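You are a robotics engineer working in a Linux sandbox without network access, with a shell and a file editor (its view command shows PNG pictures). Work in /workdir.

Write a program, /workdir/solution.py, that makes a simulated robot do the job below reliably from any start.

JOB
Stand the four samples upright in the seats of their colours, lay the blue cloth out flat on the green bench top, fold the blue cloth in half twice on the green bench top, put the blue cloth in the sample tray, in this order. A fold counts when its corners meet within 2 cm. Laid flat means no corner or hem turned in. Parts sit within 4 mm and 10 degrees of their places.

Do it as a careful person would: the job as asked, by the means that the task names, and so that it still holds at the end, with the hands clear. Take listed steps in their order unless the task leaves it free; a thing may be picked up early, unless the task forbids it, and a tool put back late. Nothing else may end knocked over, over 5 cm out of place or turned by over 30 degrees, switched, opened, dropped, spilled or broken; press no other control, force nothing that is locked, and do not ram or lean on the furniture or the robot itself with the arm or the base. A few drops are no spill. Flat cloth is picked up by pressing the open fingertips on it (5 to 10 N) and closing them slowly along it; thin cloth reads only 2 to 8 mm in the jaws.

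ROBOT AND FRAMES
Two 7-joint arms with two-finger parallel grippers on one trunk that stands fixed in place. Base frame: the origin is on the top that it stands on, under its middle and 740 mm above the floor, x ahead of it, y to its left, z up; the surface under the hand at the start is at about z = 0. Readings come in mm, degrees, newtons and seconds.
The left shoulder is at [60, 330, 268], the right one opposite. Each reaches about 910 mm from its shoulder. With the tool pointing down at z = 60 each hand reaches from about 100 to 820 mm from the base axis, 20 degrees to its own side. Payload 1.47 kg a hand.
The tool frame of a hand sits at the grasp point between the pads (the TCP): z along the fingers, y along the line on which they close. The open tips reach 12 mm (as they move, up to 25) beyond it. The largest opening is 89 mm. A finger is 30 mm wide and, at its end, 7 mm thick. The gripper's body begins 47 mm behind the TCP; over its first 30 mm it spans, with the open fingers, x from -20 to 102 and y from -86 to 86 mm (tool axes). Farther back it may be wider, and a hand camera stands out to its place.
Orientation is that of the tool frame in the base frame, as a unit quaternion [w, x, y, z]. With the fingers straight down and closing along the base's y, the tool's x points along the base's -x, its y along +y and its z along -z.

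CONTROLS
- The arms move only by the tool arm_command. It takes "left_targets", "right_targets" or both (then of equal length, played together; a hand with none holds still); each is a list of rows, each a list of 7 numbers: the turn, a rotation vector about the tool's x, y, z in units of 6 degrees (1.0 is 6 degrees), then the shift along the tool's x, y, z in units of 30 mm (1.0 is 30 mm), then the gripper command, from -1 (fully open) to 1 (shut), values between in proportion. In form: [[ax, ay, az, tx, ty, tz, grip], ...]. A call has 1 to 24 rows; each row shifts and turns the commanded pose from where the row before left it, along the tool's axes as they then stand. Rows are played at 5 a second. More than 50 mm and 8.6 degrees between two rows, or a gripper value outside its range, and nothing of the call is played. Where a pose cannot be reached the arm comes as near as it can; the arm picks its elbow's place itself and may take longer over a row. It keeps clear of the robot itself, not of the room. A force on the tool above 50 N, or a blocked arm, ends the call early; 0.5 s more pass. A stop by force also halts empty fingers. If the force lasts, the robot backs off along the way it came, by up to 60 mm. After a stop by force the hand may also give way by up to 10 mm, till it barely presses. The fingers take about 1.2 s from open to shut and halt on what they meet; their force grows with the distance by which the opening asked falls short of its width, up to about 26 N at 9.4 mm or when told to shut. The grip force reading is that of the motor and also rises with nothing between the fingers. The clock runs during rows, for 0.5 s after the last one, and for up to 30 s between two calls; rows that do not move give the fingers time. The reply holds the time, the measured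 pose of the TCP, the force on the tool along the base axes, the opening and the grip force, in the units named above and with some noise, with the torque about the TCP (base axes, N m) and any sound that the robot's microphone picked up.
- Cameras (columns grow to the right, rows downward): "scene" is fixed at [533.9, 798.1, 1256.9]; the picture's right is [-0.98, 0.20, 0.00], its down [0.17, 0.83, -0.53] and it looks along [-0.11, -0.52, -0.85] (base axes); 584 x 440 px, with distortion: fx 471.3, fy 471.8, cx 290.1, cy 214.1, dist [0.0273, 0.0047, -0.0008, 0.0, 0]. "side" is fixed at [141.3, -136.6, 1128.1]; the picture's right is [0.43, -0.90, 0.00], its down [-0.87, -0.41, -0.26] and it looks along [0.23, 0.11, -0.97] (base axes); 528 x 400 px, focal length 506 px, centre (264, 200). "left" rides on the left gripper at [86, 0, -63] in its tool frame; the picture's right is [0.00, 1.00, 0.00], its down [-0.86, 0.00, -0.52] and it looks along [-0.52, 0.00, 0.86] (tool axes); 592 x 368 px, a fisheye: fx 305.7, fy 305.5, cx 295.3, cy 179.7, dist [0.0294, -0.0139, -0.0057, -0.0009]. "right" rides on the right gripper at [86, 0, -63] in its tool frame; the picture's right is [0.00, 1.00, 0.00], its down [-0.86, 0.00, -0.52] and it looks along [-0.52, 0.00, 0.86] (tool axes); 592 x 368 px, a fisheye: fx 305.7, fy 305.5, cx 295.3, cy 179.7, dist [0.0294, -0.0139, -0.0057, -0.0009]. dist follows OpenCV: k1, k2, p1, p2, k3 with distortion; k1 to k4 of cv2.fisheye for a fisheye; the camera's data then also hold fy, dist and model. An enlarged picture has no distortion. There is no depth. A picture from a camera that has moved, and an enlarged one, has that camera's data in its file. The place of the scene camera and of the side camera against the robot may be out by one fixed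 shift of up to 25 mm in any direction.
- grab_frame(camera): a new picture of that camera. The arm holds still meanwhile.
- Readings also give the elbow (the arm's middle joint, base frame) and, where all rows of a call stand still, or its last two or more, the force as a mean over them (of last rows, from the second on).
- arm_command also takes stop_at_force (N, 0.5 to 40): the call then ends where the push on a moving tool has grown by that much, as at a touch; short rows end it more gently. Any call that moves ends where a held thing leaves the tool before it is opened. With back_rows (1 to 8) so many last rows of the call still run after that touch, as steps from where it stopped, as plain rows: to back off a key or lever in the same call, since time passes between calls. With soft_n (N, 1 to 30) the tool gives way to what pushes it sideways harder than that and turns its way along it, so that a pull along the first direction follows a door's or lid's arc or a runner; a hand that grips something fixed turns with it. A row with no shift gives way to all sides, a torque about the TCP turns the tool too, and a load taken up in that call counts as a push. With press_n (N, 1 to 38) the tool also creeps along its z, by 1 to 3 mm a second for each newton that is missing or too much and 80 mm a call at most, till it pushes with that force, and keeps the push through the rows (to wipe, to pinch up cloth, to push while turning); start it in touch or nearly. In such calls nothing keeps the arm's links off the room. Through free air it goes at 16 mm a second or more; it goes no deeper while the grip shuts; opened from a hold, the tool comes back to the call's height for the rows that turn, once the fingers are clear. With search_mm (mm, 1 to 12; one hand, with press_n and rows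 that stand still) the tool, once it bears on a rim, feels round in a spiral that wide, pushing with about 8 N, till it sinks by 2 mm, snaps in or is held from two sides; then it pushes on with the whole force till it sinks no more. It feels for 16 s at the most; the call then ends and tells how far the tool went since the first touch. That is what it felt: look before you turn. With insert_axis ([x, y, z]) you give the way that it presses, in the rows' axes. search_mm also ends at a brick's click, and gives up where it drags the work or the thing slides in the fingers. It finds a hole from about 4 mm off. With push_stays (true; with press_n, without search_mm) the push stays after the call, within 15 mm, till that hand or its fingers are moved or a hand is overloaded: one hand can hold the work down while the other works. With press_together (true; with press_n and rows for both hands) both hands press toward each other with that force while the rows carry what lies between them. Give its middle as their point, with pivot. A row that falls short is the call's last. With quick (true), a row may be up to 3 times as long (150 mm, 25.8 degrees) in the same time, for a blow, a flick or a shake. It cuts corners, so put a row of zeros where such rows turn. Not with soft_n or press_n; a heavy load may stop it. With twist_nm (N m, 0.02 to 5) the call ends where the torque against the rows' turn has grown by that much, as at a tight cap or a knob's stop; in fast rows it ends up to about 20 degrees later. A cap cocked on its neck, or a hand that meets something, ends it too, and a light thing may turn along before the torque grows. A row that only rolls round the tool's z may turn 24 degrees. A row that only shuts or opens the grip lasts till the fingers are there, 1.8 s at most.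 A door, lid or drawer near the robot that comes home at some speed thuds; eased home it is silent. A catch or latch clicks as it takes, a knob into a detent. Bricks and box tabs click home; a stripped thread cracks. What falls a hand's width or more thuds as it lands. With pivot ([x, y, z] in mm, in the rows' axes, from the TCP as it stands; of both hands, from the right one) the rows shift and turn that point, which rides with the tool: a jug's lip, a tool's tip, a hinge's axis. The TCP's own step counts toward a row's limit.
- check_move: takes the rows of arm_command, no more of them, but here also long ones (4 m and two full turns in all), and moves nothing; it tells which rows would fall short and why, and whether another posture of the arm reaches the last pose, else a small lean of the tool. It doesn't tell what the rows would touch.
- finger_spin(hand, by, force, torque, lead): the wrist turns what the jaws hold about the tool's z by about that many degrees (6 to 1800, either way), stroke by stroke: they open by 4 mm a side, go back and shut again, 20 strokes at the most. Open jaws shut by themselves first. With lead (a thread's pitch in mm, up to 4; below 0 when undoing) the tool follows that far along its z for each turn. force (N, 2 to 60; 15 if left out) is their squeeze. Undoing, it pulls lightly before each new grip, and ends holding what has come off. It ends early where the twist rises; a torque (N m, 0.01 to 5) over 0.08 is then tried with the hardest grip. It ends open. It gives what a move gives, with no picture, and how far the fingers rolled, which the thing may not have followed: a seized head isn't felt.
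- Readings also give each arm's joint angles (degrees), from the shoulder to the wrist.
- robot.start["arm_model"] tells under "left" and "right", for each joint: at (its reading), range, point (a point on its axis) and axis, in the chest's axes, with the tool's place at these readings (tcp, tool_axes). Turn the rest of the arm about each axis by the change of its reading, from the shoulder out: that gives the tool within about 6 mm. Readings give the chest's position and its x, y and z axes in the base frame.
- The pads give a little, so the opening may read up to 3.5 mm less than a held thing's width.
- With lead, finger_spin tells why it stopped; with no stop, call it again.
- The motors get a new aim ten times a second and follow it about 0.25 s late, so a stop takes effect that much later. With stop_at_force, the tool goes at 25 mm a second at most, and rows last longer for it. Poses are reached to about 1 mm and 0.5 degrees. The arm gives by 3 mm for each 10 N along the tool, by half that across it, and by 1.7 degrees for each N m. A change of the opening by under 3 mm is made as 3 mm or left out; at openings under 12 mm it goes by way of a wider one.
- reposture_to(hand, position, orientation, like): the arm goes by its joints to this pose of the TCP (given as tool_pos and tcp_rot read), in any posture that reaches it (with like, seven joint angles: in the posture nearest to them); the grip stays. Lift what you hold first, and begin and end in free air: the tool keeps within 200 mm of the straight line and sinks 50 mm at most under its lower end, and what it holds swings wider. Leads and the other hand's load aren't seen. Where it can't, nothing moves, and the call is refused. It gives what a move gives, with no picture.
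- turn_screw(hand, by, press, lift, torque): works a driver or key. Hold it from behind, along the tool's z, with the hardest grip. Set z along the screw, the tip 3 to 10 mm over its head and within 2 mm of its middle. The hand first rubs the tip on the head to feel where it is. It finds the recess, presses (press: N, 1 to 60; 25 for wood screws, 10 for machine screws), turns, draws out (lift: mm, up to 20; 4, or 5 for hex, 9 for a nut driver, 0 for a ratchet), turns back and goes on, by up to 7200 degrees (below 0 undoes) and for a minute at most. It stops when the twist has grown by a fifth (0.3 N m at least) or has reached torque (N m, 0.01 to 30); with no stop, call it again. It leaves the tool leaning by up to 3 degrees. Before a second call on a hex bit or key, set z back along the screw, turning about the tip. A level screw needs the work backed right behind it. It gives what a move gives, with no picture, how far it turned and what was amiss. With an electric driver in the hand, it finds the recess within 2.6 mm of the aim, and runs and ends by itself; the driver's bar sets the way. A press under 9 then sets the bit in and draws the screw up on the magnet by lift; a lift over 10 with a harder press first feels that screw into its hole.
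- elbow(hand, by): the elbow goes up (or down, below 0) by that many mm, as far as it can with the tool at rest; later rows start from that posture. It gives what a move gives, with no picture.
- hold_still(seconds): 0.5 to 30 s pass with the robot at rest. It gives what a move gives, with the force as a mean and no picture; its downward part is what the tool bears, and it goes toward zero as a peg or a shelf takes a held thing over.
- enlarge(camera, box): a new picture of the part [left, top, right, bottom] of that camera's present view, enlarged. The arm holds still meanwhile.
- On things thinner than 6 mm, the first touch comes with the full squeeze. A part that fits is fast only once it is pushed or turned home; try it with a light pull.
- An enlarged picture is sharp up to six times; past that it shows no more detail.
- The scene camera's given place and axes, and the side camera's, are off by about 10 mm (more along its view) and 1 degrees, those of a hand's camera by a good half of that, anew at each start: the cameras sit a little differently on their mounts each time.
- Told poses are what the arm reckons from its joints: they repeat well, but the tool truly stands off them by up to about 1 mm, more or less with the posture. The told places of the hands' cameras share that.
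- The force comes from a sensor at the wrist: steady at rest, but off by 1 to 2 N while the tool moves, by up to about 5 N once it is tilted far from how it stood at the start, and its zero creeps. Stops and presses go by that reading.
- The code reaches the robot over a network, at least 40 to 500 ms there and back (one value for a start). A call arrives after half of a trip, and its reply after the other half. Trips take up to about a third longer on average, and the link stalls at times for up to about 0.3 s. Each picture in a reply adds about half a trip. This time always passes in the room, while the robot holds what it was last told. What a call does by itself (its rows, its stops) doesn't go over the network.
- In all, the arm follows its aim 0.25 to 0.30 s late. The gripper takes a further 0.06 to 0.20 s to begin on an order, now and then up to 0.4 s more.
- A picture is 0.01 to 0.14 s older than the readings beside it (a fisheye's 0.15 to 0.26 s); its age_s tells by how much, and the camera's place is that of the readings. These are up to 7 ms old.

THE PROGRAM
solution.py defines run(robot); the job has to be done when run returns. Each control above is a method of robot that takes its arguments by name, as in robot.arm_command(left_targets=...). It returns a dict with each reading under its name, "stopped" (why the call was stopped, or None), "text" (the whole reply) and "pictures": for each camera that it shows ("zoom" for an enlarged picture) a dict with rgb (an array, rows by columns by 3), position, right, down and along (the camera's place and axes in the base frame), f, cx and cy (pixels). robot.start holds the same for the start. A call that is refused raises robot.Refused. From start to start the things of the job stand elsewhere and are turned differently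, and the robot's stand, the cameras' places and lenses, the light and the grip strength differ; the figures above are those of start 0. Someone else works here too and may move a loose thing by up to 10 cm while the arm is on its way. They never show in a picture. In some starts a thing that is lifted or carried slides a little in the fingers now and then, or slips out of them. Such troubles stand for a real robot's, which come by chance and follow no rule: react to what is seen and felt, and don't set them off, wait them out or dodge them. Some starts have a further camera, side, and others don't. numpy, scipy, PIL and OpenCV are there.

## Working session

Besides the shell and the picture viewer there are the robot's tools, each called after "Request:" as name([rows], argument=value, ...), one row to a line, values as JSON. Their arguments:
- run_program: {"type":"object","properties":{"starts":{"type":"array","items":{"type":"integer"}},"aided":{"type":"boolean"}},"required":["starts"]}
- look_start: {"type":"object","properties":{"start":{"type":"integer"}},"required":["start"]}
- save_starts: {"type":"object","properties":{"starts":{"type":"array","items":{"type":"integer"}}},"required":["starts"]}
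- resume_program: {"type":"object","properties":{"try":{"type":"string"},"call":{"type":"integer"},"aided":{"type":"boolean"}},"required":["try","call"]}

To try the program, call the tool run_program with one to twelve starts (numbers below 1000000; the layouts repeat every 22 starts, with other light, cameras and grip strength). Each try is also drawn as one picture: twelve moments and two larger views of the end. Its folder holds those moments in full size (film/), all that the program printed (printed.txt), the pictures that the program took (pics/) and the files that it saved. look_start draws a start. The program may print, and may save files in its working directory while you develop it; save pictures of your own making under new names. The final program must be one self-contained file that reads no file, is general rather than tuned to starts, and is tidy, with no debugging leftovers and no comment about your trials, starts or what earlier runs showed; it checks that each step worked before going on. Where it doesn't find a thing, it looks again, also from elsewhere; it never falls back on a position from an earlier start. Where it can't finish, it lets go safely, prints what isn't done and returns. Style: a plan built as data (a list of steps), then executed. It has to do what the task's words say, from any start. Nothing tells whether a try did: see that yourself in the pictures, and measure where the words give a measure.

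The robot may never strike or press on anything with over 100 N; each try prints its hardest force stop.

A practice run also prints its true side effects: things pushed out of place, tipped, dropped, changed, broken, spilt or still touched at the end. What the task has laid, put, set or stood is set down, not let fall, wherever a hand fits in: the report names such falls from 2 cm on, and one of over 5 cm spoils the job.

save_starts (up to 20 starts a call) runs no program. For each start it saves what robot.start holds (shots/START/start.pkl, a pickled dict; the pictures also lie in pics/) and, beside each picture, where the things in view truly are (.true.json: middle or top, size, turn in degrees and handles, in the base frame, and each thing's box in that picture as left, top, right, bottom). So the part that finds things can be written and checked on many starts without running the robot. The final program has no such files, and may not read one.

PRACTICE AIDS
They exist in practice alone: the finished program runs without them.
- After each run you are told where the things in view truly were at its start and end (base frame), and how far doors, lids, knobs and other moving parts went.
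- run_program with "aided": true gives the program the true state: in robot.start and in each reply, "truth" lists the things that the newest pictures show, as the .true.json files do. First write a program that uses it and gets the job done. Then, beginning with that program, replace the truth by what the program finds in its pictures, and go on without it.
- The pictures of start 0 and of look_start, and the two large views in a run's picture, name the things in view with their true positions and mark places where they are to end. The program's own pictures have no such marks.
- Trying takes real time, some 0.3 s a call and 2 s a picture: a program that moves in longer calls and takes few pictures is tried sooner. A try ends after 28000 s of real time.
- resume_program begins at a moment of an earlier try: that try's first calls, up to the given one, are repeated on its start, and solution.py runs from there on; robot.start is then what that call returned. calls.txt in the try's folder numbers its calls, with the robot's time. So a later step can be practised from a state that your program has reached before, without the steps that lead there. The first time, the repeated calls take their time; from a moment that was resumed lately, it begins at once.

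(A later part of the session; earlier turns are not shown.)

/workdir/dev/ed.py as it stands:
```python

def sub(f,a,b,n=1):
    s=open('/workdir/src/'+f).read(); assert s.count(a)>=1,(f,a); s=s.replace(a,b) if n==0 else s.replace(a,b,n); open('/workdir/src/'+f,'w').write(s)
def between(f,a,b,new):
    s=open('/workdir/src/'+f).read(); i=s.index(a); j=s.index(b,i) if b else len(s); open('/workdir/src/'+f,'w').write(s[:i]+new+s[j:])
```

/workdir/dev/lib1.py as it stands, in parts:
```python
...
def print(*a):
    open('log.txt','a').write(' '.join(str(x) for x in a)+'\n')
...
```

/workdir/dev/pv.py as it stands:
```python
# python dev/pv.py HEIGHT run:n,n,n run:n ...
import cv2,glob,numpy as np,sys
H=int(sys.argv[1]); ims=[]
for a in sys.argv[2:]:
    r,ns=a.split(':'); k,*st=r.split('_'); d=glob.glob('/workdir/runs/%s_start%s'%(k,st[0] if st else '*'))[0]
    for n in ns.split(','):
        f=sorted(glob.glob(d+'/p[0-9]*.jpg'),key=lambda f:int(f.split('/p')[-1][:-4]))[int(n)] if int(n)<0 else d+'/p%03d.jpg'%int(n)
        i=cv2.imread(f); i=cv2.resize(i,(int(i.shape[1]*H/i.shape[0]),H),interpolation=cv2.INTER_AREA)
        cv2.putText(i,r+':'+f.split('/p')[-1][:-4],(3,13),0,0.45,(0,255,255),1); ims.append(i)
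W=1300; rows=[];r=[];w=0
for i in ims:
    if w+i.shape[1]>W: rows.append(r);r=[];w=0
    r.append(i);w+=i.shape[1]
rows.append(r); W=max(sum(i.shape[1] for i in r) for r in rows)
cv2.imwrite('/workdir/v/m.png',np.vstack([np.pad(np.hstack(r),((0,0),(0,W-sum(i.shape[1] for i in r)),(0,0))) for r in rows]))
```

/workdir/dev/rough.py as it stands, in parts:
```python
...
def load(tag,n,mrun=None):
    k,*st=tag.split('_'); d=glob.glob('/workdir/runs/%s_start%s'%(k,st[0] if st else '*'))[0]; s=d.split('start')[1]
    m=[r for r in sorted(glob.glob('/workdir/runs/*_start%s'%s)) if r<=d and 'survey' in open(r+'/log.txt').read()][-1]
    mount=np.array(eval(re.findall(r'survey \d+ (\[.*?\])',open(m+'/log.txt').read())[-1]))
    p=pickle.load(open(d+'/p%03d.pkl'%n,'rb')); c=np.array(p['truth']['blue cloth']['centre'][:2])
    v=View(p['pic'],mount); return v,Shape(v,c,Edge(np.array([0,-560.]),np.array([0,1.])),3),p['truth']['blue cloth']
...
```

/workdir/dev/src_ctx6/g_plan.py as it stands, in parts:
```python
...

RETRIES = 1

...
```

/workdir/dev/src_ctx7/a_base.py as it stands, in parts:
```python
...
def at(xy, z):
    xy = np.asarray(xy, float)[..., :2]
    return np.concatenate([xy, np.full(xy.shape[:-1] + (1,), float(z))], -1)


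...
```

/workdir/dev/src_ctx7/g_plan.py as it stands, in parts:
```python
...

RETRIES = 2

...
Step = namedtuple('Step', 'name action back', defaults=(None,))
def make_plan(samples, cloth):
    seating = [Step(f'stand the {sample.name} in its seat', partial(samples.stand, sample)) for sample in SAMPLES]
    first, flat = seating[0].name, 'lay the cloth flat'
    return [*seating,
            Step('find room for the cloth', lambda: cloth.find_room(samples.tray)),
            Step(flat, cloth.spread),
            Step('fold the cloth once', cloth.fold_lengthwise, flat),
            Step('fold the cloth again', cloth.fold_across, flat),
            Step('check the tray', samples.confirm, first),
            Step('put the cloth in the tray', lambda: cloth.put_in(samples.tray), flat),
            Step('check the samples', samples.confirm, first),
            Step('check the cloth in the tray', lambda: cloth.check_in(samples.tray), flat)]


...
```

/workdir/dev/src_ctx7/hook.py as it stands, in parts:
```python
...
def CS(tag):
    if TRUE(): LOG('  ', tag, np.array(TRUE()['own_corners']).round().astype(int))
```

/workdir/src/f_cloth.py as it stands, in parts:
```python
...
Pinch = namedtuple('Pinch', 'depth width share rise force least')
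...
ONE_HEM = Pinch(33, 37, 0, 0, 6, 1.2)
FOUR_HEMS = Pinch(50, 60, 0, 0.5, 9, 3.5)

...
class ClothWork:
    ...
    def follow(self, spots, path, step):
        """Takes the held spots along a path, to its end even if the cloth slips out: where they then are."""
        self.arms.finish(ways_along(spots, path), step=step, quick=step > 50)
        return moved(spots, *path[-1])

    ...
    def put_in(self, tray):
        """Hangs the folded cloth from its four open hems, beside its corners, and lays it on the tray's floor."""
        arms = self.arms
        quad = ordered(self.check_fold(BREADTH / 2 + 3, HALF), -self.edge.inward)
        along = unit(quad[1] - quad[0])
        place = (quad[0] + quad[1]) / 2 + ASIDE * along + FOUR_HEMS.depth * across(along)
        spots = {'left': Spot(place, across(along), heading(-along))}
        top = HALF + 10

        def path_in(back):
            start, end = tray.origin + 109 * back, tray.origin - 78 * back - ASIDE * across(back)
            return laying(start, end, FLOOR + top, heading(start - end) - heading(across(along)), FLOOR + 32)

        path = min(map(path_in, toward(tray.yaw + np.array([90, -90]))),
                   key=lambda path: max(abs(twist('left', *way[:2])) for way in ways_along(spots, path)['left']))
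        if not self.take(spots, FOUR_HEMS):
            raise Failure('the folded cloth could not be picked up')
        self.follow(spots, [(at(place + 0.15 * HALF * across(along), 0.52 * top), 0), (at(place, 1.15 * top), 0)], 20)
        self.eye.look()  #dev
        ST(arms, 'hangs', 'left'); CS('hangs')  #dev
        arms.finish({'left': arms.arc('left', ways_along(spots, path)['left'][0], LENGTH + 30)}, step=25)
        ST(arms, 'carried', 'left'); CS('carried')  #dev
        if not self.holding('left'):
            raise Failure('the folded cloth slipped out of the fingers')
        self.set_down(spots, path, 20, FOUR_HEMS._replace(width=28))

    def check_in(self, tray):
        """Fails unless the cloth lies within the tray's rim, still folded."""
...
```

```bash
cd /workdir; cat runs/121_start73/log.txt; python dev/pv.py 330 120:14,-1 121:14,-1
```

```text
#5 look 0.26 (((396,-60,1),(397,-66,2),(396,-56,1),(400,-61,11)),0.27,16.0)
#5 FOLD [-1.54,3.7,-3.6,4.6] 1.84 [1.19,1.21,1.19,2.2] 0 [6,4,11,10,11,12]
#11 pinched t499 ([441,-85,27],[0,2,9],11.6)
#14 hangs t504 ([438,-90,231],[0,0,0],11.2)
#14    hangs [[398,-68,1],[396,-71,1],[345,-62,1],[414,-101,232]]
#17 carried t518 ([198,711,221],[0,0,0],2.0)
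#17    carried [[244,667,5],[322,706,27],[221,674,10],[215,712,225]]
#22    laid [[246,667,5],[323,706,26],[225,668,8],[240,496,24]]
#27 look 0.30 (((246,667,5),(323,706,26),(225,668,8),(240,496,24)),0.30,67.0)
#27 TRAY [141,152,-14.8,-100] 36.4 [6.9,60.2,14.4,12.0] 1099 [132,190] [89,21,172,107,226,173]
#27 the cloth is not in the tray
#27 in tray [[-93.5,88.2],[73.6,-162],[93.2,185],[-50.5,173]] [5.7,71.1]
#27 END real 149
```

View /workdir/v/m.png

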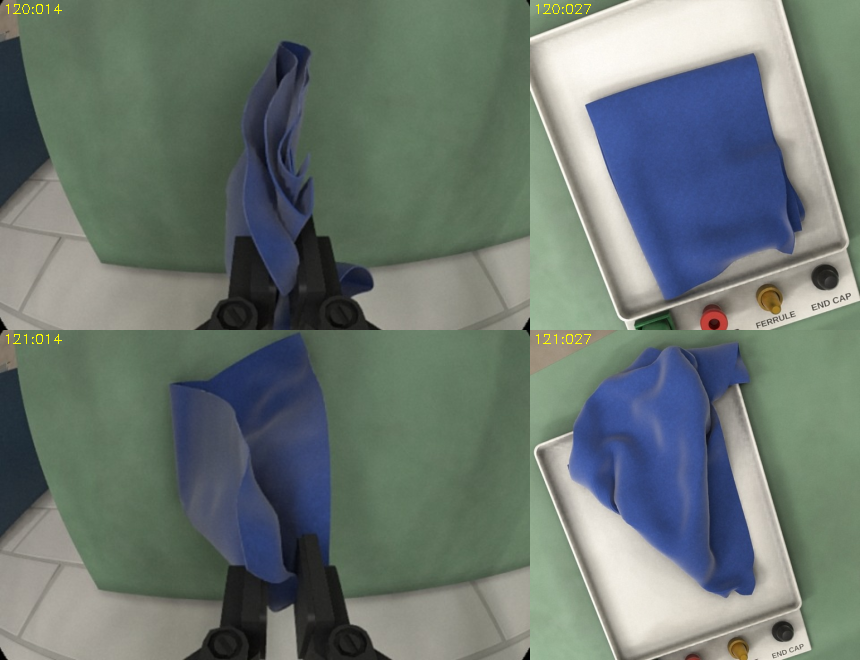

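```bash
cd /workdir; for r in 108 109 110 111 112 113 114 115 116 117 118; do d=$(ls -d runs/${r}_*); echo "== $d $(grep -h '^HOW' $d/solution.py)"; grep -E "pinched|hangs|laid|seen|TRAY" $d/log.txt | cut -c1-170; done
```

```text
== runs/108_start73 
#10 pinched t496 ([476,-102,26],[0,2,8],6.9)
#11 hangs t499 ([471,-164,209],[0,0,0],6.9)
#11    hangs [[406,-142,178],[407,-139,183],[412,-133,191],[424,-162,220]]
== runs/109_start73 
#10 pinched t496 ([476,-102,26],[0,3,11],7.3)
#11 hangs t499 ([472,-105,227],[0,0,0],7.3)
#11    hangs [[398,-87,196],[399,-88,206],[400,-90,211],[420,-98,240]]
#24 TRAY [0.07,-27.0,-6.7,-18.3] 11.7 [0.72,2.6,1.34,3.4] 0 [84.2,123] [4,10,19,13,22,16]
== runs/110_start72 
#10 pinched t440 ([540,-168,27],[-1,-2,6],11.2) ([338,-175,25],[1,-2,5],2.3)
== runs/111_start73 HOW=(50,60,0,1.5,9,5.4)
#10 pinched t496 ([476,-101,26],[1,3,11],7.3)
#11 hangs t499 ([472,-105,228],[0,0,0],6.9)
#11    hangs [[404,-91,200],[402,-83,207],[414,-77,212],[426,-101,243]]
#19    laid [[128,713,5],[122,710,5],[129,726,5],[133,720,29]]
#29 TRAY [-0.86,-13.7,-8.0,-20.3] 3.4 [0.54,2.2,1.52,1.07] 35 [82.0,103] [7,12,24,16,27,24]
== runs/112_start73 HOW=(50,60,0,1.5,9,5.4)
#10 pinched t496 ([476,-100,26],[1,3,10],7.9)
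#11 hangs t499 ([471,-106,228],[0,0,0],7.6)
#11    hangs [[404,-79,197],[402,-81,205],[416,-78,211],[429,-108,242]]
#19    laid [[130,710,5],[121,705,5],[129,718,5],[137,713,35]]
#43 TRAY [3.0,-2.0,-5.9,-20.8] 3.3 [0.80,7.0,0.42,0.77] 37 [104,107] [5,16,21,19,25,16]
== runs/113_start73 HOW=(36,46,0,1.5,9,5.0)
#10 pinched t496 ([477,-87,29],[-1,3,12],6.3)
#11 hangs t499 ([472,-91,235],[0,0,0],2.3)
#11    hangs [[493,32,44],[472,-45,168],[412,-60,225],[414,-113,235]]
#19    laid [[226,632,7],[174,633,5],[126,707,5],[127,703,10]]
#43 TRAY [4.9,6.9,-11.7,-0.41] 3.9 [1.85,4.7,2.0,0.54] 0 [89.8,131] [48,117,113,86,83,4]
== runs/114_start73 HOW=(50,60,0,1.5,9,5.4);SIDE_D=0;OFF=0;FLIP=1
#5 pinched t490 ([475,-104,27],[0,2,10],11.6)
#5 pinched [[417,-98,2],[410,-82,15],[407,-78,6],[431,-82,39]] 3d 43 2d 24 0.22 39.0
#6 hangs t494 ([472,-107,228],[0,0,0],7.3)
#6 hangs [[414,-102,195],[400,-92,207],[405,-81,201],[422,-88,236]] 3d 44 2d 23 0.07 236
#11 laid [[341,-141,18],[322,-151,12],[325,-174,5],[335,-179,1]] 3d 42 2d 38 0.24 32.0
== runs/115_start73 HOW=(50,60,0,1.5,9,5.4);SIDE_D=0;OFF=35;FLIP=0
#5 pinched t491 ([440,-103,26],[0,1,8],5.9)
#5 pinched [[399,-97,1],[400,-97,3],[399,-95,13],[405,-97,18]] 3d 18 2d 6 0.23 33.0
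#6 hangs t494 ([437,-105,230],[0,0,0],5.3)
#6 hangs [[395,-97,203],[397,-97,205],[396,-97,218],[402,-98,222]] 3d 20 2d 7 0.07 237
#11 laid [[359,83,1],[359,82,2],[361,88,2],[364,89,12]] 3d 13 2d 9 0.24 25.0
== runs/116_start73 HOW=(50,60,0,1.5,9,5.4);SIDE_D=1;OFF=0;FLIP=0
#5 pinched t490 ([438,-158,26],[-2,1,10],8.2)
#5 pinched [[397,-80,1],[402,-89,2],[400,-78,1],[406,-81,19]] 3d 20 2d 11 0.23 31.0
#6 hangs t493 ([445,-153,182],[0,0,0],7.6)
#6 hangs [[322,-100,1],[405,-89,153],[404,-84,148],[411,-77,172]] 3d 194 2d 92 0.16 184
#11 laid [[284,-92,1],[341,13,2],[318,38,1],[312,66,8]] 3d 161 2d 160 0.24 48.0
== runs/117_start73 HOW=(50,60,0,2.0,9,4);OFF=42;LAY=1
#6 pinched t494 ([433,-103,26],[1,1,8],6.9)
#6 pinched [[397,-100,1],[398,-99,3],[398,-95,8],[424,-98,40]] 3d 47 2d 27 0.23 40.0
#7 hangs t499 ([399,-19,335],[0,0,0],6.3)
#9 hangs [[364,-15,307],[365,-13,311],[363,-11,318],[391,-18,348]] 3d 49 2d 29 0.08 348
#14 laid [[367,82,1],[366,80,2],[368,87,1],[390,82,33]] 3d 39 2d 24 0.23 33.0
#20 seen [[367,82,1],[366,80,2],[368,87,1],[390,82,33]] 3d 39 2d 24 0.23 33.0
== runs/118_start73 HOW=(50,60,0,-1.0,9,4);OFF=42;LAY=0
#6 pinched t494 ([434,-107,28],[0,3,15],4.3)
#6 pinched [[403,-103,5],[402,-102,5],[403,-99,4],[406,-103,22]] 3d 19 2d 5 0.23 36.0
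#7 hangs t499 ([400,-19,331],[0,0,0],4.0)
#9 hangs [[370,-18,309],[369,-17,308],[374,-7,308],[372,-16,326]] 3d 20 2d 12 0.09 340
```

```bash
cd /workdir; cat > /tmp/e.py <<'E'
exec(open('dev/ed.py').read())
sub('f_cloth.py','tray.origin + 109 * back, tray.origin - 78 * back','tray.origin + 112 * back, tray.origin - 58 * back')
sub('f_cloth.py','FOUR_HEMS = Pinch(50, 60, 0, 0.5, 9, 3.5)','FOUR_HEMS = Pinch(50, 60, 0, 0, 9, 3.5)')
sub('f_cloth.py',"""        self.follow(spots, [(at(place + 0.15""","""        CS('scooped')  #dev
        self.follow(spots, [(at(place + 0.15""")
sub('g_plan.py',"""            Step('check the samples', samples.confirm, first),
            Step('check the cloth in the tray', lambda: cloth.check_in(samples.tray), flat)]""","""            Step('check the cloth in the tray', lambda: cloth.check_in(samples.tray), flat),
            Step('check the samples', samples.confirm, first)]""")
sub('g_plan.py','RETRIES = 2','RETRIES = 1')
E
python /tmp/e.py; sh build.sh
```

```text
(no output)
```

Request:
run_program(starts=[76,77,78,79,80,81,84,85], aided=true)

```text
start 76: the program ran to its end; ended at 609 s after 282 calls; force stops 0; side effects: none; picture: runs/122_start76/film.png
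truly, at the start (base frame, mm): green handle middle [374.0, 457.0, 30.0], turned -86.0 degrees; red runner middle [279.0, 456.0, 20.0], turned -86.0 degrees; brass ferrule middle [268.0, 545.0, 27.0], turned -86.0 degrees; black end cap middle [363.0, 547.0, 16.0], turned -86.0 degrees; blue cloth middle [178.0, -177.0, 21.0], its own corners [[189.0, -170.0, 4.0], [249.0, -283.0, 14.0], [209.0, -248.0, 37.0], [70.0, -134.0, 1.0]], 23% lying open; green bench top top [345.0, 195.0, 0.0], turned -90.0 degrees; sample tray top [341.0, 505.0, 4.0], turned -86.0 degrees
truly, at the end (base frame, mm): green handle middle [172.0, 584.0, 31.0], turned -88.0 degrees; red runner middle [176.0, 527.0, 21.0], turned -86.0 degrees; brass ferrule middle [180.0, 468.0, 28.0], turned -86.0 degrees; black end cap middle [220.0, 443.0, 16.0], turned -73.0 degrees; blue cloth middle [178.0, -177.0, 21.0], its own corners [[189.0, -170.0, 4.0], [249.0, -283.0, 14.0], [209.0, -248.0, 37.0], [70.0, -134.0, 1.0]], 23% lying open; green bench top top [345.0, 195.0, 0.0], turned -90.0 degrees; sample tray top [337.0, 507.0, 4.0], turned -87.0 degrees; sample tray middle [307.0, 505.0, 14.0], turned -87.0 degrees
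Could not stand the end cap in its seat: the end cap is not in its seat
Could not stand the end cap in its seat: the end cap is not in its seat
Not done: stand the end cap in its seat; find room for the cloth; lay the cloth flat; fold the cloth once; fold the cloth again; check the tray; put the cloth in the tray; check the cloth in the tray; check the samples

start 77: the program ran to its end; ended at 1023 s after 414 calls; force stops 0; side effects: none; picture: runs/122_start77/film.png
truly, at the start (base frame, mm): green handle middle [219.0, 400.0, 30.0], turned -175.0 degrees; red runner middle [215.0, 495.0, 20.0], turned -175.0 degrees; brass ferrule middle [304.0, 508.0, 27.0], turned -175.0 degrees; black end cap middle [308.0, 413.0, 16.0], turned -175.0 degrees; blue cloth middle [58.0, -173.0, 23.0], its own corners [[52.0, -179.0, 1.0], [114.0, -257.0, 28.0], [100.0, -235.0, 47.0], [-75.0, -101.0, 1.0]], 24% lying open; green bench top top [295.0, 145.0, 0.0], turned -90.0 degrees; sample tray top [266.0, 434.0, 4.0], turned -175.0 degrees
truly, at the end (base frame, mm): green handle middle [340.0, 600.0, 31.0], turned -177.0 degrees; red runner middle [282.0, 595.0, 21.0], turned -173.0 degrees; brass ferrule middle [225.0, 590.0, 28.0], turned -174.0 degrees; black end cap middle [166.0, 585.0, 17.0], turned -174.0 degrees; blue cloth middle [467.0, -267.0, 3.0], its own corners [[411.0, -62.0, 8.0], [393.0, -87.0, 1.0], [398.0, -467.0, 6.0], [395.0, -452.0, 18.0]], 50% lying open; green bench top top [295.0, 145.0, 0.0], turned -90.0 degrees; sample tray top [266.0, 433.0, 4.0], turned -175.0 degrees
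Could not check the cloth in the tray: the cloth has not stayed folded
Could not fold the cloth once: the fold's corners do not meet
Not done: fold the cloth once; fold the cloth again; check the tray; put the cloth in the tray; check the cloth in the tray; check the samples

start 78: the program ran to its end; ended at 1018 s after 454 calls; force stops 0; side effects: none; picture: runs/122_start78/film.png
truly, at the start (base frame, mm): green handle middle [108.0, 588.0, 30.0], turned 150.0 degrees; red runner middle [159.0, 668.0, 20.0], turned 150.0 degrees; brass ferrule middle [240.0, 628.0, 27.0], turned 150.0 degrees; black end cap middle [188.0, 548.0, 16.0], turned 150.0 degrees; blue cloth middle [158.0, -163.0, 28.0], its own corners [[156.0, -145.0, 1.0], [218.0, -251.0, 25.0], [207.0, -181.0, 75.0], [34.0, -87.0, 2.0]], 21% lying open; green bench top top [345.0, 245.0, 0.0], turned -90.0 degrees; sample tray top [166.0, 589.0, 4.0], turned 150.0 degrees; sample tray middle [181.0, 615.0, 14.0], turned 150.0 degrees
truly, at the end (base frame, mm): green handle middle [322.0, 684.0, 31.0], turned 150.0 degrees; red runner middle [271.0, 712.0, 21.0], turned 150.0 degrees; brass ferrule middle [221.0, 741.0, 28.0], turned 152.0 degrees; black end cap middle [171.0, 771.0, 17.0], turned 150.0 degrees; blue cloth middle [161.0, 576.0, 9.0], its own corners [[201.0, 480.0, 5.0], [188.0, 474.0, 12.0], [209.0, 482.0, 5.0], [205.0, 483.0, 7.0]], 25% lying open; green bench top top [345.0, 245.0, 0.0], turned -90.0 degrees; sample tray top [166.0, 588.0, 4.0], turned 150.0 degrees; sample tray middle [181.0, 614.0, 14.0], turned 150.0 degrees
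Could not fold the cloth once: the fold's corners do not meet
Could not check the cloth in the tray: the cloth has not stayed folded
Not done: check the cloth in the tray; check the samples

start 79: the program ran to its end; ended at 930 s after 453 calls; force stops 0; side effects: none; picture: runs/122_start79/film.png
truly, at the start (base frame, mm): green handle middle [310.0, 473.0, 30.0], turned -149.0 degrees; red runner middle [265.0, 557.0, 20.0], turned -149.0 degrees; brass ferrule middle [339.0, 608.0, 27.0], turned -149.0 degrees; black end cap middle [384.0, 524.0, 16.0], turned -149.0 degrees; blue cloth middle [170.0, -116.0, 23.0], its own corners [[173.0, -118.0, 3.0], [187.0, -223.0, 27.0], [123.0, -208.0, 1.0], [81.0, 0.0, 2.0]], 24% lying open; green bench top top [345.0, 195.0, 0.0], turned -90.0 degrees; sample tray top [337.0, 525.0, 4.0], turned -149.0 degrees
truly, at the end (base frame, mm): green handle middle [331.0, 707.0, 31.0], turned -151.0 degrees; red runner middle [281.0, 677.0, 21.0], turned -148.0 degrees; brass ferrule middle [231.0, 648.0, 28.0], turned -148.0 degrees; black end cap middle [181.0, 617.0, 17.0], turned -127.0 degrees; blue cloth middle [352.0, 528.0, 11.0], its own corners [[450.0, 487.0, 5.0], [437.0, 504.0, 8.0], [450.0, 485.0, 13.0], [450.0, 486.0, 7.0]], 24% lying open; green bench top top [345.0, 195.0, 0.0], turned -90.0 degrees; sample tray top [337.0, 524.0, 4.0], turned -149.0 degrees; sample tray middle [322.0, 550.0, 14.0], turned -149.0 degrees
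Could not check the cloth in the tray: the cloth has not stayed folded
Could not check the cloth in the tray: the cloth has not stayed folded
Not done: check the cloth in the tray; check the samples

start 80: the program ran to its end; ended at 1540 s after 764 calls; force stops 0; side effects: none; picture: runs/122_start80/film.png
truly, at the start (base frame, mm): green handle middle [334.0, 619.0, 30.0], turned 24.0 degrees; red runner middle [367.0, 530.0, 20.0], turned 24.0 degrees; brass ferrule middle [287.0, 489.0, 27.0], turned 24.0 degrees; black end cap middle [253.0, 578.0, 16.0], turned 24.0 degrees; blue cloth middle [225.0, -184.0, 23.0], its own corners [[232.0, -188.0, 6.0], [301.0, -265.0, 18.0], [259.0, -192.0, 87.0], [94.0, -106.0, 1.0]], 23% lying open; green bench top top [345.0, 195.0, 0.0], turned -90.0 degrees; sample tray top [300.0, 571.0, 4.0], turned 24.0 degrees
truly, at the end (base frame, mm): green handle middle [286.0, 390.0, 31.0], turned 22.0 degrees; red runner middle [339.0, 413.0, 21.0], turned 23.0 degrees; brass ferrule middle [392.0, 436.0, 28.0], turned 23.0 degrees; black end cap middle [445.0, 459.0, 17.0], turned 22.0 degrees; blue cloth middle [308.0, 564.0, 10.0], its own corners [[372.0, 550.0, 42.0], [406.0, 522.0, 13.0], [410.0, 525.0, 14.0], [405.0, 532.0, 5.0]], 24% lying open; green bench top top [345.0, 195.0, 0.0], turned -90.0 degrees; sample tray top [302.0, 571.0, 4.0], turned 23.0 degrees; sample tray middle [314.0, 544.0, 14.0], turned 23.0 degrees
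Could not fold the cloth once: the fold's corners do not meet
Done.

start 81: the program ran to its end; ended at 702 s after 297 calls; force stops 0; side effects: none; picture: runs/122_start81/film.png
truly, at the start (base frame, mm): green handle middle [333.0, 490.0, 30.0], turned 34.0 degrees; red runner middle [383.0, 409.0, 20.0], turned 34.0 degrees; brass ferrule middle [311.0, 354.0, 27.0], turned 34.0 degrees; black end cap middle [262.0, 435.0, 16.0], turned 34.0 degrees; blue cloth middle [240.0, -212.0, 24.0], its own corners [[223.0, -228.0, 4.0], [270.0, -317.0, 27.0], [287.0, -246.0, 43.0], [133.0, -110.0, 2.0]], 22% lying open; green bench top top [345.0, 145.0, 0.0], turned -90.0 degrees; sample tray top [309.0, 437.0, 4.0], turned 34.0 degrees
truly, at the end (base frame, mm): green handle middle [328.0, 255.0, 31.0], turned 32.0 degrees; red runner middle [375.0, 289.0, 21.0], turned 33.0 degrees; brass ferrule middle [423.0, 321.0, 28.0], turned 33.0 degrees; black end cap middle [471.0, 355.0, 17.0], turned 33.0 degrees; blue cloth middle [310.0, 430.0, 9.0], its own corners [[413.0, 414.0, 5.0], [408.0, 413.0, 7.0], [419.0, 410.0, 9.0], [417.0, 417.0, 6.0]], 25% lying open; green bench top top [345.0, 145.0, 0.0], turned -90.0 degrees; sample tray top [309.0, 437.0, 4.0], turned 34.0 degrees; sample tray middle [326.0, 412.0, 14.0], turned 34.0 degrees
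Done.

start 84: the program ran to its end; ended at 958 s after 487 calls; force stops 0; side effects: none; picture: runs/122_start84/film.png
truly, at the start (base frame, mm): green handle middle [269.0, 638.0, 30.0], turned -8.0 degrees; red runner middle [251.0, 544.0, 20.0], turned -8.0 degrees; brass ferrule middle [161.0, 552.0, 27.0], turned -8.0 degrees; black end cap middle [179.0, 645.0, 16.0], turned -8.0 degrees; blue cloth middle [184.0, -102.0, 25.0], its own corners [[182.0, -102.0, 1.0], [248.0, -196.0, 28.0], [190.0, -179.0, 30.0], [68.0, -38.0, 1.0]], 24% lying open; green bench top top [345.0, 195.0, 0.0], turned -90.0 degrees; sample tray top [215.0, 615.0, 4.0], turned -8.0 degrees; sample tray middle [211.0, 585.0, 14.0], turned -8.0 degrees
truly, at the end (base frame, mm): green handle middle [107.0, 468.0, 31.0], turned -11.0 degrees; red runner middle [164.0, 460.0, 21.0], turned -7.0 degrees; brass ferrule middle [221.0, 453.0, 28.0], turned -7.0 degrees; black end cap middle [280.0, 444.0, 17.0], turned -7.0 degrees; blue cloth middle [463.0, -219.0, 3.0], its own corners [[393.0, -416.0, 7.0], [391.0, -410.0, 17.0], [394.0, -17.0, 3.0], [397.0, -21.0, 3.0]], 49% lying open; green bench top top [345.0, 195.0, 0.0], turned -90.0 degrees; sample tray top [215.0, 615.0, 4.0], turned -8.0 degrees
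Could not check the cloth in the tray: the cloth has not stayed folded
Could not fold the cloth once: the fold's corners do not meet
Not done: fold the cloth once; fold the cloth again; check the tray; put the cloth in the tray; check the cloth in the tray; check the samples

start 85: the program ran to its end; ended at 579 s after 286 calls; force stops 0; side effects: none; picture: runs/122_start85/film.png
truly, at the start (base frame, mm): green handle middle [186.0, 580.0, 30.0], turned 140.0 degrees; red runner middle [251.0, 650.0, 20.0], turned 140.0 degrees; brass ferrule middle [324.0, 596.0, 27.0], turned 140.0 degrees; black end cap middle [258.0, 526.0, 16.0], turned 140.0 degrees; blue cloth middle [175.0, -65.0, 23.0], its own corners [[181.0, -64.0, 8.0], [203.0, -171.0, 29.0], [203.0, -117.0, 65.0], [88.0, 64.0, 1.0]], 22% lying open; green bench top top [345.0, 195.0, 0.0], turned -90.0 degrees; sample tray top [244.0, 571.0, 4.0], turned 140.0 degrees; sample tray middle [263.0, 594.0, 14.0], turned 140.0 degrees
truly, at the end (base frame, mm): green handle middle [414.0, 637.0, 31.0], turned 139.0 degrees; red runner middle [370.0, 675.0, 21.0], turned 139.0 degrees; brass ferrule middle [325.0, 712.0, 28.0], turned 139.0 degrees; black end cap middle [280.0, 749.0, 17.0], turned 139.0 degrees; blue cloth middle [242.0, 562.0, 11.0], its own corners [[233.0, 462.0, 6.0], [232.0, 470.0, 11.0], [241.0, 453.0, 5.0], [236.0, 457.0, 6.0]], 24% lying open; green bench top top [345.0, 195.0, 0.0], turned -90.0 degrees; sample tray top [244.0, 571.0, 4.0], turned 140.0 degrees; sample tray middle [263.0, 594.0, 14.0], turned 140.0 degrees
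Done.
```

```bash
cd /workdir; for s in 76 77 78 79 80 81 84 85; do echo "== $s"; grep -E "STEP|TROUBLE|FOLD|TRAY|scooped|hangs \[|CRASH|END|STOPPED" runs/122_start$s/log.txt | grep -v "STEP stand" | grep -v "left the tool" | cut -c1-200; done
```

```text
== 76
#180 TROUBLE stand the end cap in its seat the end cap is not in its seat 
#280 TROUBLE stand the end cap in its seat the end cap is not in its seat 
#282 END real 759
== 77
#86 STEP find room for the cloth t205
#91 STEP lay the cloth flat t220
#112 ENDS 367 2@2 0@162
#204 STEP fold the cloth once t496
#220 FOLD [0.53,2.9,0.79,3.0] 1.76 [5.1,0.52,0.48,4.1] 0 ([4.0,3.0,0.00],[5.0,1.00,-1.00])
#220 STEP fold the cloth again t534
#243 FOLD [-1.12,3.5,-3.7,0.98] 1.50 [1.03,2.0,0.00,3.8] 1 [4,4,6,2,7,5]
#243 STEP check the tray t602
#247 STEP put the cloth in the tray t613
#253 FOLD [-1.94,3.0,-2.4,3.0] 2.0 [3.0,1.67,1.43,3.7] 0 [4,4,6,2,7,5]
#259    scooped [[395,-151,1],[393,-149,3],[394,-148,18],[400,-148,19]]
#262    hangs [[390,-153,198],[389,-149,203],[389,-149,217],[395,-148,218]]
#270 STEP check the cloth in the tray t673
#275 TRAY [0.40,4.3,-7.7,-32.5] 7.2 [4.0,3.4,3.8,3.3] 214 [89.3,111] [4,8,17,9,18,11]
#275 TROUBLE check the cloth in the tray the cloth has not stayed folded 
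#277 STEP lay the cloth flat t685
#308 ENDS 368 1@17 3@113
#331 ENDS 315 1@69 2@6
#396 STEP fold the cloth once t973
#412 FOLD [-1.94,2.5,-2.9,12.6] 6.7 [7.6,1.94,4.9,19.6] 203 ([18.0,25.0,7.0],[-3.0,15.0,12.0])
#412 TROUBLE fold the cloth once the fold's corners do not meet 
#414 END real 2235
== 78
#81   STOPPED stopped in row 4 (left hand): it sank and bears again, or is held from two sides; the commanded pose is now the measured one
#85 STEP find room for the cloth t187
#90 STEP lay the cloth flat t201
#127 ENDS 403 1@2 3@50
#242 STEP fold the cloth once t538
#259 FOLD [0.15,1.65,-1.29,4.9] 2.7 [7.8,0.15,1.61,4.5] 41 ([6.0,2.0,-6.0],[-1.00,-1.00,-24.0])
#259 TROUBLE fold the cloth once the fold's corners do not meet 
#261 STEP lay the cloth flat t579
#373   STOPPED stopped in row 10 (left hand): the arm was blocked; the commanded pose is now the measured one
#381 STEP fold the cloth once t841
#397 FOLD [1.99,5.1,-0.64,1.98] 4.1 [5.9,0.12,2.2,6.5] 17 ([-6.0,2.0,9.0],[-4.0,-10.0,14.0])
#397 STEP fold the cloth again t883
#420 FOLD [-0.69,4.8,-4.8,3.0] 1.75 [3.0,1.71,0.39,3.4] 0 [10,9,7,16,13,11]
#420 STEP check the tray t944
#424 STEP put the cloth in the tray t953
#430 FOLD [-0.48,5.1,-4.8,3.1] 1.85 [3.0,2.9,0.63,3.4] 0 [10,9,7,16,13,11]
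#436    scooped [[394,-56,19],[404,-48,20],[398,-52,1],[397,-49,5]]
#439    hangs [[389,-58,220],[400,-50,221],[393,-57,199],[392,-52,203]]
#447 STEP check the cloth in the tray t1006
#452 TRAY [-1.41,5.5,-0.57,-30.1] 6.0 [2.2,4.1,4.4,0.83] 87 [88.9,122] [16,8,5,24,20,5]
#452 TROUBLE check the cloth in the tray the cloth has not stayed folded 
#454 END real 2280
== 79
#82 STEP find room for the cloth t162
#87 STEP lay the cloth flat t174
#181 STEP fold the cloth once t361
#199 FOLD [-5.5,-2.7,0.67,3.3] 4.9 [6.1,2.1,0.74,3.2] 0 ([-5.0,2.0,7.0],[1.00,0.00,1.00])
#199 STEP fold the cloth again t401
#222 FOLD [-3.8,3.5,-2.5,2.2] 1.85 [2.6,0.05,5.0,3.7] 0 [5,14,5,14,3,11]
#222 STEP check the tray t459
#226 STEP put the cloth in the tray t468
#232 FOLD [-2.9,3.3,-4.3,2.8] 1.60 [3.6,1.17,4.0,2.8] 0 [5,14,5,14,3,11]
#238    scooped [[394,-94,7],[400,-98,2],[402,-95,26],[402,-95,14]]
#241    hangs [[388,-98,207],[393,-99,202],[396,-97,227],[397,-97,215]]
#249 STEP check the cloth in the tray t518
#254 TRAY [2.3,2.1,-13.3,-11.6] 18.8 [2.4,2.6,25.3,1.30] 2 [106,124] [5,9,12,7,10,6]
#254 TROUBLE check the cloth in the tray the cloth has not stayed folded 
#256 STEP lay the cloth flat t525
#370 STEP fold the cloth once t746
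#386 FOLD [-3.3,-4.6,0.10,7.5] 4.1 [3.5,3.5,0.89,4.5] 3 ([-21.0,17.0,12.0],[-2.0,5.0,0.00])
#386 STEP fold the cloth again t785
#419 FOLD [-1.14,5.1,-3.6,0.50] 2.9 [2.3,1.55,3.0,2.6] 0 [28,8,5,27,29,4]
#419 STEP check the tray t863
#423 STEP put the cloth in the tray t872
#429 FOLD [-0.89,5.3,-3.9,0.59] 1.59 [2.1,2.6,3.1,2.6] 0 [28,8,5,27,29,4]
#435    scooped [[396,-105,13],[404,-107,12],[394,-105,28],[396,-103,18]]
#438    hangs [[391,-107,215],[399,-108,214],[389,-105,230],[391,-104,220]]
#446 STEP check the cloth in the tray t922
#451 TRAY [3.9,11.5,-8.2,-28.8] 17.2 [2.9,4.0,25.0,0.74] 0 [98.4,101] [22,8,2,24,22,6]
#451 TROUBLE check the cloth in the tray the cloth has not stayed folded 
#453 END real 2264
== 80
#92 STEP find room for the cloth t174
#97 STEP lay the cloth flat t186
#118 ENDS 296 3@2 1@113
#157 ENDS 449 2@2 0@39
#260 ENDS 428 2@0 0@5
#299 ENDS 425 0@4 2@59
#316 ENDS 278 1@17 2@51
#509 STEP fold the cloth once t1014
#534 FOLD [-3.9,0.93,0.77,5.6] 3.3 [3.8,2.3,12.4,6.0] 174 ([-3.0,-2.0,8.0],[12.0,5.0,3.0])
#534 TROUBLE fold the cloth once the fold's corners do not meet 
#536 STEP lay the cloth flat t1066
#557 ENDS 358 2@8 1@101
#594 ENDS 379 1@30 3@82
#613 ENDS 361 0@3 3@72
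#688 STEP fold the cloth once t1375
#706 FOLD [-0.77,-1.95,-0.85,5.9] 4.5 [6.3,8.2,1.44,5.6] 0 ([5.0,-2.0,-13.0],[-4.0,-2.0,0.00])
#706 STEP fold the cloth again t1413
#729 FOLD [-1.11,-1.03,-4.1,4.3] 2.1 [3.2,1.85,0.87,5.0] 0 [13,14,16,2,5,4]
#729 STEP check the tray t1471
#733 STEP put the cloth in the tray t1479
#739 FOLD [-1.40,-0.76,-4.0,4.4] 1.66 [2.7,2.2,1.27,4.8] 1 [13,14,16,2,5,4]
#745    scooped [[420,-109,44],[395,-104,21],[393,-102,16],[393,-106,9]]
#748    hangs [[414,-108,246],[389,-104,222],[386,-103,217],[387,-106,211]]
#756 STEP check the cloth in the tray t1529
#761 TRAY [-12.9,-21.8,4.2,1.49] 8.4 [8.6,2.1,3.8,2.7] 1553 [87.5,117] [53,53,53,5,13,12]
#761 STEP check the samples t1535
#764 END real 3774
== 81
#83 STEP find room for the cloth t176
#88 STEP lay the cloth flat t189
#125 ENDS 396 1@28 3@38
#142 ENDS 320 2@0 1@50
#204   STOPPED stopped in row 10 (left hand): the arm was blocked; the commanded pose is now the measured one
#222 STEP fold the cloth once t509
#239 FOLD [-4.7,-2.8,0.40,9.0] 4.1 [4.8,4.2,0.82,3.3] 0 ([-2.0,3.0,7.0],[2.0,8.0,4.0])
#239 STEP fold the cloth again t559
#262 FOLD [-2.3,4.4,-5.8,1.49] 2.5 [2.7,1.14,2.1,0.62] 0 [5,5,1,9,6,4]
#262 STEP check the tray t623
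#266 STEP put the cloth in the tray t633
#272 FOLD [-2.2,4.5,-5.9,1.62] 1.80 [2.7,1.02,1.71,0.49] 0 [5,5,1,9,6,4]
#278    scooped [[393,-153,5],[397,-154,7],[390,-150,12],[390,-151,11]]
#281    hangs [[389,-155,203],[395,-155,199],[386,-151,212],[386,-152,211]]
#289 STEP check the cloth in the tray t688
#294 TRAY [-3.3,-26.0,-0.91,7.5] 3.4 [10.6,3.1,3.6,1.54] 17 [93.5,116] [5,8,5,12,10,8]
#294 STEP check the samples t696
#297 END real 1535
== 84
#88 STEP find room for the cloth t151
#93 STEP lay the cloth flat t164
#130 ENDS 417 1@1 3@38
#199   STOPPED stopped in row 6 (right hand): the arm was blocked; the commanded pose is now the measured one
#215 STEP fold the cloth once t409
#231 FOLD [2.9,-2.3,-3.9,9.0] 4.1 [2.8,0.64,1.00,8.3] 0 ([6.0,5.0,0.00],[5.0,5.0,-9.0])
#231 STEP fold the cloth again t443
#254 FOLD [1.93,3.5,-0.28,5.0] 2.1 [3.5,0.83,0.55,2.3] 0 [9,13,11,16,13,16]
#254 STEP check the tray t500
#258 STEP put the cloth in the tray t508
#264 FOLD [2.0,3.4,-0.03,4.9] 2.2 [3.5,0.72,0.57,2.5] 0 [9,13,11,16,13,16]
#270    scooped [[409,-81,1],[396,-85,8],[394,-84,7],[399,-92,38]]
#273    hangs [[390,-84,1],[380,-74,1],[392,-82,207],[394,-91,236]]
#281 STEP check the cloth in the tray t557
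#286 TRAY [-48.7,38.9,10.7,19.5] 21.6 [16.3,5.3,10.1,33.5] 850 [88.2,133] [17,213,212,220,220,22]
#286 TROUBLE check the cloth in the tray the cloth has not stayed folded 
#288 STEP lay the cloth flat t566
#355 ENDS 371 2@1 0@99
#378 ENDS 391 2@70 0@27
#467 STEP fold the cloth once t920
#485 FOLD [-7.8,-2.5,0.95,9.4] 14.7 [5.5,2.8,1.43,3.6] 40 ([2.0,-6.0,-10.0],[3.0,-4.0,0.00])
#485 TROUBLE fold the cloth once the fold's corners do not meet 
#487 END real 2284
== 85
#86 STEP find room for the cloth t150
#91 STEP lay the cloth flat t162
#128 ENDS 402 0@2 2@101
#192   STOPPED stopped in row 10 (left hand): the arm was blocked; the commanded pose is now the measured one
#211 STEP fold the cloth once t408
#228 FOLD [-1.24,5.5,0.56,1.71] 2.4 [1.80,0.89,0.73,5.3] 0 ([6.0,1.00,1.00],[8.0,4.0,-1.00])
#228 STEP fold the cloth again t452
#251 FOLD [-1.48,2.5,-1.50,5.2] 1.60 [3.7,0.99,4.5,1.50] 0 [6,13,4,11,7,11]
#251 STEP check the tray t510
#255 STEP put the cloth in the tray t519
#261 FOLD [-1.48,1.92,-1.50,5.3] 1.71 [3.8,0.95,3.2,1.53] 0 [6,13,4,11,7,11]
#267    scooped [[411,-98,14],[409,-99,15],[397,-95,9],[402,-93,16]]
#270    hangs [[407,-100,215],[405,-100,216],[393,-95,211],[398,-94,217]]
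#278 STEP check the cloth in the tray t567
#283 TRAY [4.0,10.7,-14.6,-27.3] 14.8 [4.4,8.1,19.4,2.4] 0 [91.8,102] [9,12,6,20,14,6]
#283 STEP check the samples t575
#286 END real 1256
```

```bash
cd /workdir; python dev/pv.py 250 122_77:275 122_78:452 122_79:254,451 122_80:761 122_81:294 122_84:286 122_85:283 122_77:262 122_78:439 122_80:748 122_84:273 122_85:270; sed -n '/STEP stand the end cap/,$p' runs/122_start76/log.txt | cut -c1-190 | head -48
```

```text
#70 STEP stand the end cap in its seat t148
#70 grip end cap (270,-15) 9.0
#73 seat end cap [0.31,0.53] 0.77
#76 hover end cap [0.53,-0.43] 0.71
#79 gripped t166 ([367,546,40],[0,0,0],18.0)
#81   STOPPED stopped in row 12 (left hand): the held thing left the tool; the commanded pose is now the measured one
#81 FAILED t171 ([209,421,88],[0,0,0],0.00)
#87 outline [310,504] 93 0.72
#90 ends (0.03,0.67)
#97 sample end cap [224,443] 0.75
#97 survey 15 [0.26,0.03,-0.02,-1.44,-0.63,1.24] ([340,505],274) {end cap:[225,443]} {end cap:273}
#97 grip end cap (270,-15) 57.9
#100 seat end cap [0.70,-0.21] 0.77
#103 hover end cap [2.3,-0.05] 0.61
#109 gripped t232 ([228,442,35],[0,0,0],17.7)
#110   STOPPED stopped in row 4 (left hand): the held thing left the tool; the commanded pose is now the measured one
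#111 FAILED t237 ([190,406,87],[0,0,0],0.00)
#117 outline [307,506] 93 0.72
#120 ends (0.02,0.69)
#127 sample end cap [218,442] 0.76
#127 survey 15 [0.38,-0.01,-0.00,-1.15,0.05,1.45] ([337,506],273) {end cap:[219,442]} {end cap:273}
#127 grip end cap (270,-15) 58.0
#130 seat end cap [0.47,-0.18] 0.78
#133 hover end cap [2.2,0.01] 0.63
#139 outline [307,506] 93 0.72
#142 ends (0.02,0.70)
#149 sample end cap [218,442] 0.77
#149 survey 15 [0.39,0.03,0.04,-1.53,0.24,1.40] ([336,506],273) {end cap:[219,442]} {end cap:273}
#149 grip end cap (270,-15) 58.0
#152 seat end cap [0.39,0.01] 0.81
#155 hover end cap [2.1,0.13] 0.65
#161 outline [307,506] 93 0.71
#164 ends (0.03,0.69)
#171 sample end cap [218,443] 0.77
#171 survey 15 [0.35,0.06,-0.01,-1.66,0.11,1.23] ([336,506],273) {end cap:[219,442]} {end cap:273}
#171 grip end cap (270,-15) 58.0
#174 seat end cap [0.53,-0.06] 0.81
#177 hover end cap [1.94,-0.24] 0.65
#180 TROUBLE stand the end cap in its seat the end cap is not in its seat 
#182 STEP stand the end cap in its seat t393
#182 grip end cap (270,-15) 58.0
#185 seat end cap [0.32,-0.22] 0.80
#188 hover end cap [2.3,-0.42] 0.65
#194 outline [307,506] 93 0.70
#197 ends (0.03,0.70)
#204 sample end cap [218,442] 0.77
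#204 survey 15 [0.38,0.07,-0.04,-1.87,0.21,1.35] ([336,506],273) {end cap:[219,442]} {end cap:273}
#204 grip end cap (270,-15) 58.0
```

View /workdir/v/m.png

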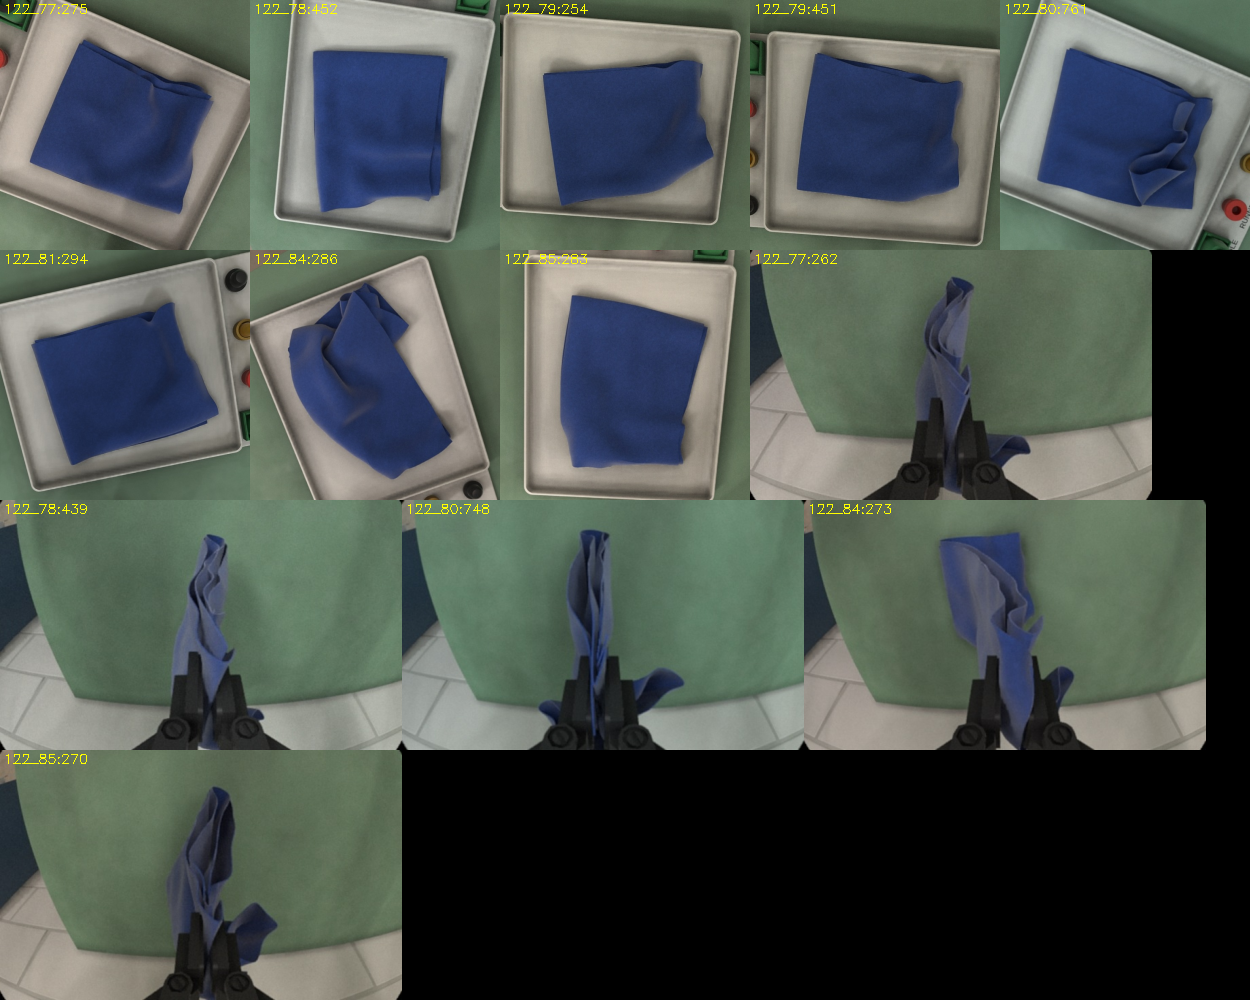

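```bash
cd /workdir; cat > dev/lay.py <<'E'
import pickle,numpy as np
for r,a,b in (('122_start77',253,275),('122_start78',430,452),('122_start79',232,254),('122_start79',429,451),('122_start80',739,761),('122_start81',272,294),('122_start85',261,283)):
    out=[]
    for n in (a,b):
        t=pickle.load(open(f'runs/{r}/p{n:03d}.pkl','rb'))['truth']; c=t['blue cloth']; C=np.array(c['own_corners']); m=np.array(c['centre'])[:2]
        d=C[:,:2].mean(0)-m; ang=np.arctan2(d[1],d[0])-np.arctan2(78,97); u=np.array([np.cos(ang),np.sin(ang)]); v=np.array([-u[1],u[0]])
        q=C[:,:2]-C[:,:2].mean(0)
        out.append(f"out {np.round(q@u).astype(int)} side {np.round(q@v).astype(int)} z {C[:,2].astype(int)} top {c['top_z']}")
    print(r,a); print('   ',out[0]); print('   ',out[1])
E
python dev/lay.py; python dev/pv.py 430 122_77:275 122_78:452 122_81:294 122_85:283 122_79:254,451
```

```text
122_start77 253
    out [ 2  0  1 -2] side [-1  2  2 -3] z [1 1 3 5] top 13.0
    out [-5 -5  3  7] side [ 1  5  0 -5] z [ 5  7  7 15] top 28.0
122_start78 430
    out [ 2  1  2 -5] side [ 2 -4 -1  4] z [ 9 17  1  8] top 17.0
    out [ 0  9 -4 -4] side [  0 -11   7   3] z [ 5 12  5  7] top 27.0
122_start79 232
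    out [ 0 -1  1 -1] side [ 4 -2  0 -2] z [ 2  1 15  4] top 17.0
    out [-5 -4  2  6] side [ 4 -1 -1 -2] z [5 5 9 5] top 34.0
122_start79 429
    out [  2 -14   7   6] side [  8 -15   2   6] z [8 1 8 7] top 18.0
    out [  5 -17   6   6] side [ 1 -2  0  1] z [ 5  8 13  7] top 33.0
122_start80 739
    out [-2  2  1 -1] side [-6  0  1  4] z [13  2  1  1] top 26.0
    out [-29  13  12   4] side [-13   1   6   6] z [42 13 14  5] top 43.0
122_start81 272
    out [-1 -4  4  0] side [ 1 -2  0  1] z [3 1 4 4] top 18.0
    out [-1 -4  6 -1] side [-1 -5  1  4] z [5 7 9 6] top 26.0
122_start85 261
    out [-3 -4  7  0] side [-4  2  5 -3] z [1 1 1 4] top 20.0
    out [ 1 -5  2  2] side [-3 -9  9  3] z [ 6 11  5  6] top 34.0
```

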